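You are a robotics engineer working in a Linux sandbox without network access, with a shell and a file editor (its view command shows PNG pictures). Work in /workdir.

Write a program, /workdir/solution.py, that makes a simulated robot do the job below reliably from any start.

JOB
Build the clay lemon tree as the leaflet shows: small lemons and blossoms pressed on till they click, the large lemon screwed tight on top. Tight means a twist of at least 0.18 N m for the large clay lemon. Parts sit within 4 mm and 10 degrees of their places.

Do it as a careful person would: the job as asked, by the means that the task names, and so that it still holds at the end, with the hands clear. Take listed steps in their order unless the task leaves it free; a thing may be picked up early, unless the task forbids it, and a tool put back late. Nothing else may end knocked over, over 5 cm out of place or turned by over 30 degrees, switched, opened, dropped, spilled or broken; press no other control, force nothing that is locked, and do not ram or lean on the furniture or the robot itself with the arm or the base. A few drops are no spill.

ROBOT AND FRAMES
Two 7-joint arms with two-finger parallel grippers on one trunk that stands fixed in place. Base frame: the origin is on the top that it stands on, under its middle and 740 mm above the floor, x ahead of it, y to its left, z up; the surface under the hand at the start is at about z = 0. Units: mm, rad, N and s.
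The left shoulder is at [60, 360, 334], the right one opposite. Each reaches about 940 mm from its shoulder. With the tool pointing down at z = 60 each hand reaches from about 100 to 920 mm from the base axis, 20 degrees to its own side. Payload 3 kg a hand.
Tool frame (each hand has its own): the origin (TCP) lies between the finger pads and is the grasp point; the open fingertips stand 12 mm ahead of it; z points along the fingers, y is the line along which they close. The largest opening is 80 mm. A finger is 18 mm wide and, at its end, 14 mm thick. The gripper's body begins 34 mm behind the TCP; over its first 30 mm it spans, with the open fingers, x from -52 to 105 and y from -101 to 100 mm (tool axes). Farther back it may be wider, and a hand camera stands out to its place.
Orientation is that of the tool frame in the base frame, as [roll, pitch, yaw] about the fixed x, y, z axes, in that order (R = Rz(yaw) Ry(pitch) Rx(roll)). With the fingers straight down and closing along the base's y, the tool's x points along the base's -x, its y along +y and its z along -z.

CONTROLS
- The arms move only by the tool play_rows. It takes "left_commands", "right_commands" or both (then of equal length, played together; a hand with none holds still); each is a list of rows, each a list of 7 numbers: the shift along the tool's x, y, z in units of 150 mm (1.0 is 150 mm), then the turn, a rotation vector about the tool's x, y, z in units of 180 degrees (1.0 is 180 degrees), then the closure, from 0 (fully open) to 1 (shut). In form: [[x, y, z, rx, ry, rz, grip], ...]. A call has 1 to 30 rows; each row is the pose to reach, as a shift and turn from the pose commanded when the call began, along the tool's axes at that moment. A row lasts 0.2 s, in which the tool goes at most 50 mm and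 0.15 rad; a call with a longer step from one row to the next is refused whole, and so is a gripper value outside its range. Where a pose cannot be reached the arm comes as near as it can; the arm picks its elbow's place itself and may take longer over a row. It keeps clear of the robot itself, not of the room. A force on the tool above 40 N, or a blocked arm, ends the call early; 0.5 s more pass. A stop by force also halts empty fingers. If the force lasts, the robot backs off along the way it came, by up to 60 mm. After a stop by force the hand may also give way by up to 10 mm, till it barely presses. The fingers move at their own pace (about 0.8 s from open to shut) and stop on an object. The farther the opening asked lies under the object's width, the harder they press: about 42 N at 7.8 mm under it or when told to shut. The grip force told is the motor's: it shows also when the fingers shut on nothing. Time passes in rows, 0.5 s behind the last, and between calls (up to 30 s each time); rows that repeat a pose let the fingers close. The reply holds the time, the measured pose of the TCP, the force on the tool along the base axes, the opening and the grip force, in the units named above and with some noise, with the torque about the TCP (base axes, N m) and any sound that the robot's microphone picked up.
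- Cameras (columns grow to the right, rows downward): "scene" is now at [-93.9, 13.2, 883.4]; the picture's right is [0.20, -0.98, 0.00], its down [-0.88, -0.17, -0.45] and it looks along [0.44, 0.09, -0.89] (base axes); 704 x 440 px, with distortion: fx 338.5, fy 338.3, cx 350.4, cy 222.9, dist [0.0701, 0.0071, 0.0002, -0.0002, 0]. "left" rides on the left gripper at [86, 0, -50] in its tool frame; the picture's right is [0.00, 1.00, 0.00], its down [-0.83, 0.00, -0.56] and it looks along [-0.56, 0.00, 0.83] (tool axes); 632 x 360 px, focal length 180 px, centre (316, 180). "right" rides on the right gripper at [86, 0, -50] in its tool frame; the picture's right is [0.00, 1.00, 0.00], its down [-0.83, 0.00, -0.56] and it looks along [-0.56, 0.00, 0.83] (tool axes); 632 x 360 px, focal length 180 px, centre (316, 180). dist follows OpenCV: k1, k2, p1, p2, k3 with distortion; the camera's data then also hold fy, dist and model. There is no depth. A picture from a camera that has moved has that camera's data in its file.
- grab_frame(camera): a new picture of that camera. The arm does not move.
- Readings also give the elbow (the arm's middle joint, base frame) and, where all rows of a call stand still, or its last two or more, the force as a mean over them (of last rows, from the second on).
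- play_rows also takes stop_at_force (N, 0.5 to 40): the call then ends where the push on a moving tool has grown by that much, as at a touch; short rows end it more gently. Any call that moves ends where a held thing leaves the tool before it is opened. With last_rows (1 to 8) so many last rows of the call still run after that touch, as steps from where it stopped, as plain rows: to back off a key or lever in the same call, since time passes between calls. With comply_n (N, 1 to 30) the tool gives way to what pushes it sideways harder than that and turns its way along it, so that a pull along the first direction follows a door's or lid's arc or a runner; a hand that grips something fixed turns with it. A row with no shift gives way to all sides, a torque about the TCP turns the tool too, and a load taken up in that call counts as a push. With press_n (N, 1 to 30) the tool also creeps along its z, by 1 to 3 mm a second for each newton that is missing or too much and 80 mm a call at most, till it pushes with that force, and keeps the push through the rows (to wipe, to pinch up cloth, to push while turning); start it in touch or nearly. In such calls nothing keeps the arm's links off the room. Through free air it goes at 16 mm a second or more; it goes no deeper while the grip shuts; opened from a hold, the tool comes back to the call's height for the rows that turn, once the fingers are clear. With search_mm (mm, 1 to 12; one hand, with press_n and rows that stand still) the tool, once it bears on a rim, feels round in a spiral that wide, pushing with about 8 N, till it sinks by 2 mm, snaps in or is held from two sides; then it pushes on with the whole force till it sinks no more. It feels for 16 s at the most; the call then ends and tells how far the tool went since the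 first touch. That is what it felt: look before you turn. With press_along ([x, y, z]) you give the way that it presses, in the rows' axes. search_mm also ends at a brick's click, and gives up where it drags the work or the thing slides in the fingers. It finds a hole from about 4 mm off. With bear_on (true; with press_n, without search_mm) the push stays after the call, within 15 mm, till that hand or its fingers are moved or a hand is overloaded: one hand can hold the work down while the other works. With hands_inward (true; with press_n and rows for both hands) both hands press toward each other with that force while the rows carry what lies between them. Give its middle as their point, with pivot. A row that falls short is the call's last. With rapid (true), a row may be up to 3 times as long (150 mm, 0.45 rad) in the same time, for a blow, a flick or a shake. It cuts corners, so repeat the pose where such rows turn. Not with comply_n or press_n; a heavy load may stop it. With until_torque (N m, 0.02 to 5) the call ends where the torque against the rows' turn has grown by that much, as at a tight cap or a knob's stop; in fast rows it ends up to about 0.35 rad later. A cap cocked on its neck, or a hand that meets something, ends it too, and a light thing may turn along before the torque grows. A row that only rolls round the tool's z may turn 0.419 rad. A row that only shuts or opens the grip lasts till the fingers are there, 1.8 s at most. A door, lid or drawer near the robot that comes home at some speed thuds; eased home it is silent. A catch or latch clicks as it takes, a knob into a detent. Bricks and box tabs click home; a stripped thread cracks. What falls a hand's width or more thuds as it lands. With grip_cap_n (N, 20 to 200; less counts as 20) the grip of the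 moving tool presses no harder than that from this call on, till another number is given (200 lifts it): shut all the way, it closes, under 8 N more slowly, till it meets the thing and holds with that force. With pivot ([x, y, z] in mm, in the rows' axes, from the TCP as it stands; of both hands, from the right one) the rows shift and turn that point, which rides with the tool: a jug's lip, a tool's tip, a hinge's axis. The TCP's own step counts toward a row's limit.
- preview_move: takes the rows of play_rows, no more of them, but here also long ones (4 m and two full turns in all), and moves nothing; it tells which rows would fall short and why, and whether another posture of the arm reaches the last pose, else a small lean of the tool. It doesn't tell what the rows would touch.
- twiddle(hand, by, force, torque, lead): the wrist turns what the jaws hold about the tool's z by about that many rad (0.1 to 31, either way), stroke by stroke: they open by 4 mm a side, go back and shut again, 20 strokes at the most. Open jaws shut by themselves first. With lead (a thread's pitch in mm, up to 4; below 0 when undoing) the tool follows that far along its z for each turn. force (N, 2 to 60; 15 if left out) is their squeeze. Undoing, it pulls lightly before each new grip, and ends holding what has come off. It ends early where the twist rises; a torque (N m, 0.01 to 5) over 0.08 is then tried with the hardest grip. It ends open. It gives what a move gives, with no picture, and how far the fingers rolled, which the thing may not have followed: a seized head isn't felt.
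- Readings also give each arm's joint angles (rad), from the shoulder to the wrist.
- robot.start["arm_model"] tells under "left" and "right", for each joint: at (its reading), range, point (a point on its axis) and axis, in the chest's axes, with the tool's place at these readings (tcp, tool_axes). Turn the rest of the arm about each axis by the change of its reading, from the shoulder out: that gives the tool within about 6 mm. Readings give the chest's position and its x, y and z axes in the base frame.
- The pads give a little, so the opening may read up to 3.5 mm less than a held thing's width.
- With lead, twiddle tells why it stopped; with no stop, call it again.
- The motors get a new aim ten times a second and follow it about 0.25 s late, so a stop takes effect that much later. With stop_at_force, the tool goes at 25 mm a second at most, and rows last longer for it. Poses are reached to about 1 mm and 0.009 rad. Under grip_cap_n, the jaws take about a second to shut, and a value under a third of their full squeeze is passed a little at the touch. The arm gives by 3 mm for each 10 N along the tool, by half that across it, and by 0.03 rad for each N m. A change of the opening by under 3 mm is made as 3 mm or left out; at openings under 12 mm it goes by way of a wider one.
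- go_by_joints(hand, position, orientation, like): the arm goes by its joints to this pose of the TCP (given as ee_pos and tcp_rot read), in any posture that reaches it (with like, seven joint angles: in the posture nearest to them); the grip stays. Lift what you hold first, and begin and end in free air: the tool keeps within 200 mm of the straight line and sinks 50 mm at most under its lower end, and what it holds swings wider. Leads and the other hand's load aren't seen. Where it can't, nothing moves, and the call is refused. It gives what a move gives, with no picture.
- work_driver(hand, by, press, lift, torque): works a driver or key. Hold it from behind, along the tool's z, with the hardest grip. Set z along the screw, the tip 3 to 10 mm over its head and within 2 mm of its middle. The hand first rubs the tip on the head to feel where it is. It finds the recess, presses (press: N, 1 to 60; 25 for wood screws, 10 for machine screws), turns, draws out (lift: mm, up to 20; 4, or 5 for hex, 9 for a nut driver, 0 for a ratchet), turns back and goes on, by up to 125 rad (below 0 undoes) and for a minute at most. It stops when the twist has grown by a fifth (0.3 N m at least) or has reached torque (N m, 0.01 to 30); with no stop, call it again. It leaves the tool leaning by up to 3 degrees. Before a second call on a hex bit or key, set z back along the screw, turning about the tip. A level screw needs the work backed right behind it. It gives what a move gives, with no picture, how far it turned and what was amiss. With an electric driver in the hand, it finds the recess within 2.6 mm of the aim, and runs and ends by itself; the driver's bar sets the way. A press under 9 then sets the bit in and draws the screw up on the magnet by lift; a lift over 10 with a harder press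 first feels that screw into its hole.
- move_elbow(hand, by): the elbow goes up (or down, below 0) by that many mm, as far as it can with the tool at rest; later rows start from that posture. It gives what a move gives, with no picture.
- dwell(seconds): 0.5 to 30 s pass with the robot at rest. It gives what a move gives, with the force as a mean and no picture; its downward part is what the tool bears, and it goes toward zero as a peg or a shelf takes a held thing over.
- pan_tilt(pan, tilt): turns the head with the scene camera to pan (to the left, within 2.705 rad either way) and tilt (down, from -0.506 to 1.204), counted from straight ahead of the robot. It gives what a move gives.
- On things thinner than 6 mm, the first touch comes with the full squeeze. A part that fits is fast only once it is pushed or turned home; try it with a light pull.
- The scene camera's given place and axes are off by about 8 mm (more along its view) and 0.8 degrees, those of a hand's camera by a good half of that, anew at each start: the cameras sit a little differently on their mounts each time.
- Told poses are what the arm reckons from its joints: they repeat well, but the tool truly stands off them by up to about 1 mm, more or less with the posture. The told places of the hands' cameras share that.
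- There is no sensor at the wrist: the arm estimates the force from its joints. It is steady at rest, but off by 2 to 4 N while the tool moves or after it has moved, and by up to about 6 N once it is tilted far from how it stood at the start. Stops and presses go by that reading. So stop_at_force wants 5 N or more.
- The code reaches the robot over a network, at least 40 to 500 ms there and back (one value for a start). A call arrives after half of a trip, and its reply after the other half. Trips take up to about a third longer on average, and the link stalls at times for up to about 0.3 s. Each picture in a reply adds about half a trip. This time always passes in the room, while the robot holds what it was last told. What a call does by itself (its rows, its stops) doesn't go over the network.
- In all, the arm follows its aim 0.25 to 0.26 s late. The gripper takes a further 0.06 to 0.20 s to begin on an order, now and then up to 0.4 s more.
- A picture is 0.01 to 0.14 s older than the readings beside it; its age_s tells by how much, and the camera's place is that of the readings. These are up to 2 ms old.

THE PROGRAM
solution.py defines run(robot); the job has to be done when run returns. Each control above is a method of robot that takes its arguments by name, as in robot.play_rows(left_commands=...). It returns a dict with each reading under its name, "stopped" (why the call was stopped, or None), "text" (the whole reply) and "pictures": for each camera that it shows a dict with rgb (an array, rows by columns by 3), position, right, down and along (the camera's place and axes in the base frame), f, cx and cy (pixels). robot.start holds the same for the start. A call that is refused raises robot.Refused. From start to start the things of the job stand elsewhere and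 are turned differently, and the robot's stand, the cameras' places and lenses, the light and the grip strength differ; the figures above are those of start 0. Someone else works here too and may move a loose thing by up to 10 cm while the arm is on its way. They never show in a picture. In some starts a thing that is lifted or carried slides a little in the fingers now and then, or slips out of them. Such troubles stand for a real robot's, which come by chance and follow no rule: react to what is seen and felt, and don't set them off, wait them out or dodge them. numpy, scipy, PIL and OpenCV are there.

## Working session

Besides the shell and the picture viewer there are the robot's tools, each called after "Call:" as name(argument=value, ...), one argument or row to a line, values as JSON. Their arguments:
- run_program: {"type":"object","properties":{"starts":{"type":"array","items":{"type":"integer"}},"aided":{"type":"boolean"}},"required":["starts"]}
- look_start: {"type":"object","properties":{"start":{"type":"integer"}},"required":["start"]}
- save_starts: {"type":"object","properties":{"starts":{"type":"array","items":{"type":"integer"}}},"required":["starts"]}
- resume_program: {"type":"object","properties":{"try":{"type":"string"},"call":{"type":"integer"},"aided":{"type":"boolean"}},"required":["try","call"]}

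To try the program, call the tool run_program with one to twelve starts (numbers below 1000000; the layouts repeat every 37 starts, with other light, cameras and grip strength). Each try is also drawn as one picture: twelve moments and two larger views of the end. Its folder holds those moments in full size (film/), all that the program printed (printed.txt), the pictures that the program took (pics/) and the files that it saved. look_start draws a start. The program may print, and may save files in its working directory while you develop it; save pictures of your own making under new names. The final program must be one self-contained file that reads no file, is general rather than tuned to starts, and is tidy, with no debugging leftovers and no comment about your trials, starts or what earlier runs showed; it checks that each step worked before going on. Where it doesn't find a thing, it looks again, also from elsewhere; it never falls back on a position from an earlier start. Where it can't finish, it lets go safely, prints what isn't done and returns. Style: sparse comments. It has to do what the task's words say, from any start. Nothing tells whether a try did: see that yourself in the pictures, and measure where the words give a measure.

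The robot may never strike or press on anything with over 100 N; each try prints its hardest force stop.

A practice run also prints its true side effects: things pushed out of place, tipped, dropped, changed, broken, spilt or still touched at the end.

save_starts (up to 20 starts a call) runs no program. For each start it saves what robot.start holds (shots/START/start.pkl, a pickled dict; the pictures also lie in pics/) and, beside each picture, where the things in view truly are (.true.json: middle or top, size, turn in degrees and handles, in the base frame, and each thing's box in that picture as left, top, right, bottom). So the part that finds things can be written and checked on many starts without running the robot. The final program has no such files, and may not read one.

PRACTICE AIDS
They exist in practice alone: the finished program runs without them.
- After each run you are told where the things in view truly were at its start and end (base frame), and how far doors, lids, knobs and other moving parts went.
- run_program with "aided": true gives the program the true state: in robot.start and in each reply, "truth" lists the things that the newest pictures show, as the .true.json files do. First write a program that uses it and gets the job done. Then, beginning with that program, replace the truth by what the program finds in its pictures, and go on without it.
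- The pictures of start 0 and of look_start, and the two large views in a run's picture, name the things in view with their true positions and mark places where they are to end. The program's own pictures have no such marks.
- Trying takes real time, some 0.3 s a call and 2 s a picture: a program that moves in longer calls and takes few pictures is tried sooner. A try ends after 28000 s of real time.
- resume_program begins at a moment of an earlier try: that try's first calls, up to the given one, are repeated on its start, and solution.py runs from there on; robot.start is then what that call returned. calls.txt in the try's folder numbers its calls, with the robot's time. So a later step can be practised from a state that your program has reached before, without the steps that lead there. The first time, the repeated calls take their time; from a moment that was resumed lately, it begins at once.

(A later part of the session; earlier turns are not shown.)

```bash
cd /workdir && cat dev/lib.py dev/fake.py dev/mk.sh dev/x_rig.py dev/e3.py dev/e3r.py dev/e2.py
```

```text
import pickle,time,glob,sys,os
for _f in sorted(glob.glob('/workdir/src/*.py')): exec(compile(open(_f).read(),_f,'exec'))
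MOUNT=Pose((86,0,-50),np.array([[0,-0.8269,-0.5624],[1,0,0],[0,-0.5624,0.8269]]))
def loadview(f,corr=None):
    d=pickle.load(open(f,'rb')); v=View(d['pic'],corr); h=d['hand']
    v.tool=v.told@MOUNT.inv(); v.gap=d['state'][h+'_finger_gap']; v.d=d
    return v
def overlay(shape,pose,v,S=5,pad=12,others=(),size=None):
    pts,n,col=outline(shape,pose,v,others)
    allp=v.project(pose@np.vstack([p for _,p in shape.pieces]))
    x0,y0=np.clip(allp.min(0)-pad,0,(600,330)).astype(int); x1,y1=np.clip(allp.max(0)+pad,20,(632,360)).astype(int)
    x1=max(x1,x0+10);y1=max(y1,y0+10)
    if size: S=size/max(x1-x0,y1-y0)
    im=cv2.resize(v.rgb[y0:y1,x0:x1,::-1],None,fx=S,fy=S,interpolation=cv2.INTER_CUBIC)
    if len(pts):
        for u in v.project(pose@pts):
            cv2.circle(im,tuple(((u-(x0,y0)+.5)*S).astype(int).tolist()),1,(255,0,255),-1)
    return im
def sheet(ims,out,cols):
    H=max(i.shape[0] for i in ims);W=max(i.shape[1] for i in ims)
    ims=[cv2.copyMakeBorder(i,0,H-i.shape[0],0,W-i.shape[1],0) for i in ims]
    while len(ims)%cols: ims.append(np.zeros_like(ims[0]))
    cv2.imwrite(out,np.vstack([np.hstack(ims[i:i+cols]) for i in range(0,len(ims),cols)]))
# offline stand-in for the robot: ideal kinematics, no contact. usage: python3 dev/fake.py START
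import pickle,sys,os,runpy,numpy as np,copy
from scipy.spatial.transform import Rotation
class Fake:
    class Refused(Exception): pass
    def __init__(s,n,ns):
        s.ns=ns; s.start=pickle.load(open(f'/workdir/shots/{n}/start.pkl','rb')); s.st={k:v for k,v in s.start.items() if k not in('pictures','arm_model')}
        P=ns['Pose']; s.ch={h:ns['Chain'](s.start['arm_model'][h],P(s.start['chest position'],np.array(s.start['chest axes']).T)) for h in('left','right')}
        s.mount={h:s.pose(h).inv()@ns['View'](s.start['pictures'][h]).told for h in s.ch}; s.calls=0
    def pose(s,h): return s.ns['Pose'](s.st[h+'_ee_pos'],Rotation.from_euler('xyz',s.st[h+'_tcp_rot']).as_matrix())
    def put(s,h,T,seed):
        q,ok=s.ch[h].inverse(T.p[None],T.R[None],[seed],20); p,R=s.ch[h].forward(q)[:2]
        s.st[h+'_joint angles']=q[0].tolist(); s.st[h+'_ee_pos']=p[0].round(1).tolist(); s.st[h+'_tcp_rot']=Rotation.from_matrix(R[0]).as_euler('xyz').tolist()
        if not ok[0]: print('FAKE: short',h,T.p.round())
    def out(s): s.calls+=1; return dict(s.st,stopped=None,text='',pictures={})
    def go_by_joints(s,hand,position,orientation,like):
        s.put(hand,s.ns['Pose'](position,Rotation.from_euler('xyz',orientation).as_matrix()),like); return s.out()
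    def play_rows(s,left_commands=None,right_commands=None,**k):
        for h,rows in(('left',left_commands),('right',right_commands)):
            if rows:
                T=s.pose(h)
                for r in rows:
                    s.put(h,T@s.ns['Pose'](np.array(r[:3])*150,s.ns['turn'](np.array(r[3:6])*np.pi)),s.st[h+'_joint angles']); s.st[h+'_finger_gap']=max(80*(1-r[6]),22)
        return s.out()
    def grab_frame(s,camera):
        pic=dict(s.start['pictures'][camera])
        if camera!='scene':
            c=s.pose(camera)@s.mount[camera]; pic.update(position=c.p,right=c.R[:,0],down=c.R[:,1],along=c.R[:,2])
        return {'pictures':{camera:pic}}
    def __getattr__(s,n): return lambda **k:s.out()
if __name__=='__main__':
    ns={'__name__':'sol'}; exec(compile(open('/workdir/solution.py').read(),'solution.py','exec'),ns)
    os.makedirs('/tmp/fake',exist_ok=True); os.chdir('/tmp/fake'); ns['run'](Fake(int(sys.argv[1]),ns))
cd /workdir; cat src/[a-h]_*.py dev/x_rig.py dev/e3.py dev/e3r.py > solution.py; python3 dev/fake.py 0 2>&1 | grep -v -E " (press|shut|open|near)" | cut -c1-120 | tail -${1:-8}
import pickle,time
class Rig:
    def __init__(s,robot):
        s.robot=robot; s.state=dict(robot.start); s.room=Room(); s.room.window=np.array([655.,-511])
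        s.room.pot=Pose((284,52,0),turn(Z*deg(-4)))
        s.arms=[Arm(s,'left'),Arm(s,'right')]; s.left,s.right=s.arms; s.extra=NO_BALLS
    def call(s,name,**kw):
        r=getattr(s.robot,name)(**kw); s.state.update(r)
        open('log.txt','a').write(name+' '+str({k:v for k,v in kw.items() if 'commands' not in k and k not in('like','orientation')})+' '+' '.join(l for l in r['text'].split('\n') if not any(w in l for w in('elbow:','angles','chest','head pan','allow a turn')))+'\n'); return r
    def obstacles(s): return np.vstack([s.room.edges(),s.extra])
def brief(r,h,tag=''):
    extra=[l for l in r['text'].split('\n') if not l.startswith(('left_','right_','chest','head','t:','hardest','stops')) and 'allow a turn' not in l]
    print(tag,'t',r['t'],r[h+'_ee_pos'],'F',r[h+'_ft_force'],'gap',r[h+'_finger_gap'],r[h+'_grasp_force'],'|',*extra)
def snap(a,name):
    g=a.rig.robot.grab_frame(camera=a.name); pic=g['pictures'][a.name]; a.rig.truth=g.get('truth')
    pickle.dump({'pic':pic,'state':{k:x for k,x in a.rig.state.items() if k not in('pictures','truth')},'truth':g.get('truth'),'hand':a.name},open(f'c_{name}.pkl','wb'))
    cv2.imwrite(f'c_{name}.png',pic['rgb'][::-1,::-1,::-1])
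def shot(a,name,tgt,dist,yaw,lean):
    t=a.aim(np.array(tgt,float),dist,deg(yaw),deg(lean)); t0=time.time()
    c=a.hand_gaps(t.p[None],t.R[None],a.gap,a.rig.obstacles())[0]
    if c<3: print(name,'too tight',c.round(1)); return
    try: a.travel(t)
    except Trouble as e: print(name,e); return
    snap(a,name)
ROD=np.array([284.4,52.1,0]); PY=deg(-3.7)
def T(p,yaw,lean=0): return Pose(p,tool_axes(deg(yaw),deg(lean)))
def lying(c,az,el,h):
    a=heading(deg(az))*np.cos(deg(el))+Z*np.sin(deg(el)); return Pose(np.array(c)-a*h/2,swing(Z,a))
def scene0(g):
    g.room.boards=[(Pose((328.5,303,0)),np.array([144.5,120,9])),(Pose((328.5,-206,0)),np.array([144.5,129,9]))]
    P=g.parts={}
    for k,c,az in (('l3',(343.1,-212,25.3),105),('l4',(354.7,-109.1,25.3),130.4),('l5',(363.6,-267.8,25.3),147.3),('l6',(265.1,-311.6,25.3),98.6)): P[k]=Part(LEMON,lying(c,az,5.5,43.6))
    P['l1']=Part(LEMON,Pose((270.4,-236,9))); P['l2']=Part(LEMON,Pose((270.4,-178,9)))
    P['l7']=Part(LEMON,lying((194,-51,15),200,-8,43.6)); P['l8']=Part(LEMON,lying((364,-365,16),0,6,43.6))
    for k,c,a in (('f1',(220.6,-129,9),64),('f2',(212.5,-236,9),36),('f3',(212.5,-294,9),36)): P[k]=Part(BLOSSOM,Pose(c,turn(Z*deg(a))))
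    P['big']=Part(BIG_LEMON,lying((208.2,187,31.2),-49.7,6.2,60))
    P['t2']=Part(LONG_TRUNK,Pose((242.4,459.5,0))); P['t3']=Part(SHORT_TRUNK,Pose((216.2,274.2,9)))
    P['b2']=Part(SMALL_BRANCH,Pose((474.29,-288.7,9.1),turn([0.11436,0.13152,1.45582])))
    P['b1']=Part(BIG_BRANCH,Pose(ROD+Z*96,turn(Z*PY))); P['t1']=Part(LONG_TRUNK,Pose(ROD+Z*60))
    pegs=[(x,y,z) for x,y in [(212,y) for y in(-120,-178)]+[(270,-120),(270,-294)]+[(x,y) for x in(328,386) for y in(-120,-178)]+[(216,y) for y in(390,332,216)] for z in (13,18)]
    g.obstacles=lambda but=None: np.vstack([g.room.edges(),balls(pegs,3)]+[p.balls for p in P.values() if p is not but])
    return P
def take(g,key,leans,spins=None,arms=None,cap=25,height=None,back=0,margin=16):
    part=g.parts[key]; fr=part.pose if spins is not None else level_frame(part.pose)
    for a in g.arms: a.park()
    def cands():
        cs=[Option(0,tool=fr@grip(part.shape,s,deg(l),back).moved(Z*(0 if height is None else height-part.shape.waist)),gap=part.shape.width+margin) for l in leans for s in (SPINS if spins is None else spins)]
        for c in cs: c.cost=abs(c.tool.R[2,1])*10
        return cs
    o=min((best_option(a,cands(),g.obstacles(part)) for a in arms or g.arms),key=lambda o:o.cost); a=o.arm
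    print(key,a.name,round(o.cost,1),o.tool.axis.round(2)); a.set_gap(o.gap); a.travel(o.above,o.q); a.still(); snap(a,key+'_pre')
    r=a.line(o.tool,step=10,stop_at_force=8); r=a.set_gap(0,grip_cap_n=cap); brief(r,a.name,key+' shut')
    a.hold=o.tool.inv()@part.pose; del g.parts[key]; a.part=part; a.key=key; a.load=place_balls(a.hold,part.shape.balls)
    r=a.line(o.above,step=15); a.still(); snap(a,key+'_held'); return a
def bring(a,goals,spins=SPINS,off=(0,0,0),rel=10,lift=50):
    g=a.rig; cs=[Option(0,tool=(gl@Pose(R=turn(Z*s))@a.hold.inv()).moved(off),gap=a.part.shape.width+rel,goal=gl@Pose(R=turn(Z*s)),lift=lift) for gl in goals for s in spins]
    o=best_option(a,cs,g.obstacles(),a.load); print('bring',round(o.cost,1),o.tool.axis.round(2),o.tool.p.round(1)); a.travel(o.above,o.q); a.opt=o; return o
def leave(a,rel=10):
    r=a.set_gap(a.part.shape.width+rel); a.load=NO_BALLS; brief(r,a.name,'open'); a.line(a.pose.moved(Z*50),step=15); a.part.pose=a.opt.goal; a.rig.parts[a.key]=a.part; snap(a,a.key+'_done')
def press(a,tag,ns=(4,8,12,16,20,25),rows=10,**k):
    for n in ns:
        r=a.still(rows,press_n=n,press_along=(a.pose.R.T@-Z).tolist(),**k); brief(r,a.name,f'{tag} press{n}')
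def peg(branch,k): return Pose(branch.pose@branch.shape.pegs[k][1])
def start(robot):
    g=Rig(robot); P=scene0(g)
    for a in g.arms:
        if a.pose.p[2]<400: a.line(a.pose.moved(Z*60))
    return g,P
CORR={'left':Pose([-1.831, -3.837, 6.778],turn([0.005635, -0.005859, 0.001742])),'right':Pose([1.905, 5.657, 6.323],turn([-0.003301, -0.000365, -0.006355]))}
BAL={'left':np.array([1,1,1.06]),'right':np.array([0.92,1,1.13])}
def see(a):
    a.correction=CORR[a.name]; v=a.look(); v.balance=BAL[a.name]; return v
def refit(a,part,views=None,others=()):
    v=see(a); f=fit(part.shape,part.pose,[v],near(part.pose,(1.5,1.5,1),.08,.05),(6,4,2,1.5),[(o.shape,o.pose) for o in others]); part.pose=f.pose
    print('refit',part.shape.name,f.pose.p.round(1),np.degrees(f.pose.axis[:2]).round(1),np.degrees(f.pose.yaw).round(1),round(f.score,2),f.points)
def inhand(a,sig=3):
    v=see(a); p=v.tool@a.hold; f=fit(a.part.shape,p,[v],near(p,sig,.2,.3),(4,2.5,1.5)); h=v.tool.inv()@f.pose
    print('inhand mouth',h.p.round(1),'was',a.hold.p.round(1),'axis',h.axis.round(3),'was',a.hold.axis.round(3),round(f.score,2),f.points); return h if type(a.rig.robot).__name__!='Fake' else a.hold

def run(robot):
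    g=Rig(robot); a=min(g.arms,key=lambda a:a.pose.p[2])
    for tq in (.25,.35,.5,.7,1.0,1.5):
        r=g.call('twiddle',hand=a.name,by=3.0,force=15,torque=tq,lead=.8); brief(r,a.name,f'tw{tq}'); snap(a,'x'); print([(t['centre'],t['yaw']) for t in g.truth if 'pot' in t['name'] or 'large' in t['name']])
def run(robot):
    g=Rig(robot); L,R=g.left,g.right; g.room.pot=None; g.room.window=np.array([605.,-511])
    g.extra=balls([(x,y,140) for x in range(230,440,50) for y in range(-140,100,50)],65)
    for a in (L,R):
        a.line(Pose([400,a.side*max(200,abs(a.pose.p[1])),420],DOWN))
    L.travel(Pose([330,360,650],DOWN))
    for a in (R,L):
        sd=a.side
        for i,(tgt,dist,yaw,lean) in enumerate([((480,sd*270,0),420,0,0),((300,sd*250,0),350,0,25),((330,sd*100,0),410,sd*60,0),((350,sd*200,0),390,-sd*80,10),((200,sd*130,0),400,-sd*170,5),((180,sd*160,0),380,-sd*25,50)]):
            t=a.aim(np.array(tgt,float),dist,deg(yaw),deg(lean))
            try: a.travel(t)
            except Trouble as e: print(a.name,i,e); continue
            a.still(); snap(a,f'{a.name}{i}')
        a.travel(Pose([330,sd*360,650],DOWN))
    g.call('pan_tilt',pan=0,tilt=1.15); pickle.dump(robot.grab_frame(camera='scene'),open('scene.pkl','wb'))
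```

```bash
cd /workdir && cat dev/mont.py; ls runs/ runs/010_start32 runs/010_start32/* | head -80; cat showtruth.py; python3 showtruth.py 32
```

```text
import cv2,sys,numpy as np
# usage: mont.py out cols scale x0,y0,x1,y1|all files...
out,cols,sc,box=sys.argv[1],int(sys.argv[2]),float(sys.argv[3]),sys.argv[4]
ims=[]
for f in sys.argv[5:]:
    im=cv2.imread(f)
    if box!='all':
        x0,y0,x1,y1=map(int,box.split(',')); im=im[y0:y1,x0:x1]
    im=cv2.resize(im,None,fx=sc,fy=sc,interpolation=cv2.INTER_CUBIC if sc>=1 else cv2.INTER_AREA)
    cv2.putText(im,f.split('/')[-1][:-4],(3,12),0,0.45,(0,0,255),1)
    ims.append(im)
H=max(i.shape[0] for i in ims);W=max(i.shape[1] for i in ims)
ims=[cv2.copyMakeBorder(i,0,H-i.shape[0],0,W-i.shape[1],0) for i in ims]
while len(ims)%cols: ims.append(np.zeros_like(ims[0]))
cv2.imwrite(out,np.vstack([np.hstack(ims[i:i+cols]) for i in range(0,len(ims),cols)]))
runs/010_start32/c_left0.pkl
runs/010_start32/c_left0.png
runs/010_start32/c_left1.pkl
runs/010_start32/c_left1.png
runs/010_start32/c_left2.pkl
runs/010_start32/c_left2.png
runs/010_start32/c_left3.pkl
runs/010_start32/c_left3.png
runs/010_start32/c_left4.pkl
runs/010_start32/c_left4.png
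runs/010_start32/c_left5.pkl
runs/010_start32/c_left5.png
runs/010_start32/c_right0.pkl
runs/010_start32/c_right0.png
runs/010_start32/c_right1.pkl
runs/010_start32/c_right1.png
runs/010_start32/c_right2.pkl
runs/010_start32/c_right2.png
runs/010_start32/c_right3.pkl
runs/010_start32/c_right3.png
runs/010_start32/c_right4.pkl
runs/010_start32/c_right4.png
runs/010_start32/c_right5.pkl
runs/010_start32/c_right5.png
runs/010_start32/calls.txt
runs/010_start32/film.png
runs/010_start32/printed.txt
runs/010_start32/scene.pkl
runs/010_start32/solution.py

runs/:
002_start1
004_start0
005_start0
006_start0
007_start0
008_start0
009_start2
009_start28
009_start34
010_start1
010_start15
010_start27
010_start32
010_start35
010_start7
011_start0
012_start0
013_start0
014_start0
015_start0
016_start25
017_start0
018_start0
019_start0
020_start0
021_start0

runs/010_start32:
c_left0.pkl
c_left0.png
c_left1.pkl
c_left1.png
c_left2.pkl
c_left2.png
c_left3.pkl
c_left3.png
c_left4.pkl
c_left4.png
c_left5.pkl
c_left5.png
c_right0.pkl
c_right0.png
c_right1.pkl
c_right1.png
c_right2.pkl
c_right2.png
c_right3.pkl
c_right3.png
c_right4.pkl
import json,sys,glob
for s in map(int,sys.argv[1:]):
    seen={}
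    for c in ('scene','left','right'):
        for t in json.load(open(f'shots/{s}/pics/000_{c}.true.json'))['things']:
            seen[(t['name'],tuple(t['centre']))]=t
    print('start',s)
    for k in sorted(seen):
        t=seen[k]; print('  ',t['name'],t['centre'],t['size'],t['yaw'],t['tilt'],{a:b for a,b in t.items() if a not in('name','centre','size','yaw','tilt','box','foot_top_z')} or '')
start 32
   large leafy branch [368.0, 303.0, 19.0] [174.0, 174.0, 20.0] -90.0 0 
   long trunk piece [250.0, 342.0, 27.0] [22.0, 22.0, 36.0] 165.0 0 
   long trunk piece [272.0, 453.0, 11.0] [22.0, 22.0, 36.0] 172.0 90 
   majolica pot [344.0, 43.0, 100.0] [110.0, 110.0, 200.0] 173.0 0 
   short trunk piece [354.0, 460.0, 9.0] [22.0, 22.0, 18.0] -167.0 0 
   small clay lemon [270.0, -294.0, 31.0] [32.0, 32.0, 44.0] -90.0 0 
   small clay lemon [270.0, -236.0, 31.0] [32.0, 32.0, 44.0] -90.0 0 
   small clay lemon [270.0, -178.0, 31.0] [32.0, 32.0, 44.0] -90.0 0 
   small clay lemon [270.0, -120.0, 31.0] [32.0, 32.0, 44.0] -90.0 0 
   small clay lemon [328.0, -178.0, 31.0] [32.0, 32.0, 44.0] -90.0 0 
   small clay lemon [449.0, -96.0, 25.0] [32.0, 32.0, 44.0] 32.0 84 
   small leafy branch [393.0, -322.0, 19.0] [109.0, 109.0, 20.0] -42.0 0 
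   white clay blossom [148.0, -175.0, 11.0] [29.0, 29.0, 21.0] 108.0 180 
   white clay blossom [210.0, -78.0, 20.0] [29.0, 29.0, 21.0] 43.0 0 
   white clay blossom [212.0, -294.0, 20.0] [29.0, 29.0, 21.0] -90.0 0 
   white clay blossom [212.0, -236.0, 20.0] [29.0, 29.0, 21.0] -90.0 0 
```

View /workdir/start0/pics/000_scene.png

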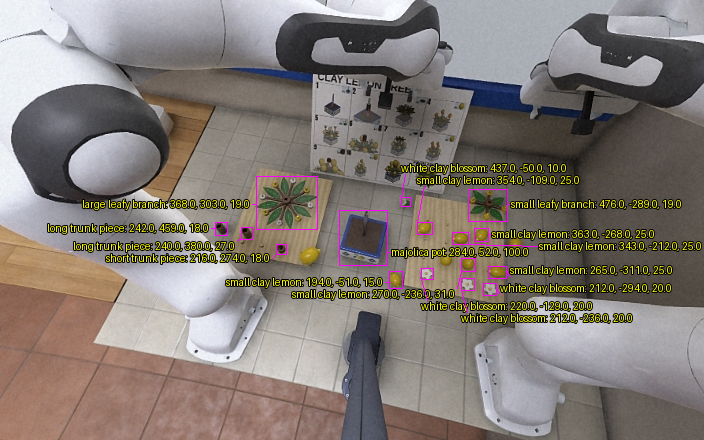

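```bash
cd /workdir && python3 dev/mont.py /tmp/m.png 3 1 all runs/010_start32/c_left?.png runs/010_start32/c_right?.png && python3 -c "
import pickle
d=pickle.load(open('runs/010_start32/c_left1.pkl','rb'));print(d.keys());print(d['truth'][:3]); print(d['pic'].keys())
d=pickle.load(open('runs/010_start32/scene.pkl','rb'));print(d.keys());print(d['pictures']['scene'].keys())
import cv2;cv2.imwrite('/tmp/s.png',cv2.resize(d['pictures']['scene']['rgb'][...,::-1],None,fx=2,fy=2))
"
```

```text
dict_keys(['pic', 'state', 'truth', 'hand'])
[{'name': 'majolica pot', 'centre': [344.0, 43.0, 100.0], 'size': [110.0, 110.0, 200.0], 'yaw': 173.0, 'tilt': 0, 'foot_top_z': [0.0, 200.0]}, {'name': 'long trunk piece', 'centre': [250.0, 342.0, 27.0], 'size': [22.0, 22.0, 36.0], 'yaw': 165.0, 'tilt': 0, 'foot_top_z': [9.0, 45.0]}, {'name': 'long trunk piece', 'centre': [272.0, 453.0, 11.0], 'size': [22.0, 22.0, 36.0], 'yaw': 172.0, 'tilt': 90, 'foot_top_z': [-3.0, 24.0]}]
dict_keys(['position', 'right', 'down', 'along', 'f', 'cx', 'cy', 'age_s', 'rgb'])
dict_keys(['stopped', 'text', 'taken', 'truth', 'pictures'])
dict_keys(['position', 'right', 'down', 'along', 'f', 'cx', 'cy', 'fy', 'dist', 'model', 'age_s', 'rgb'])
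```

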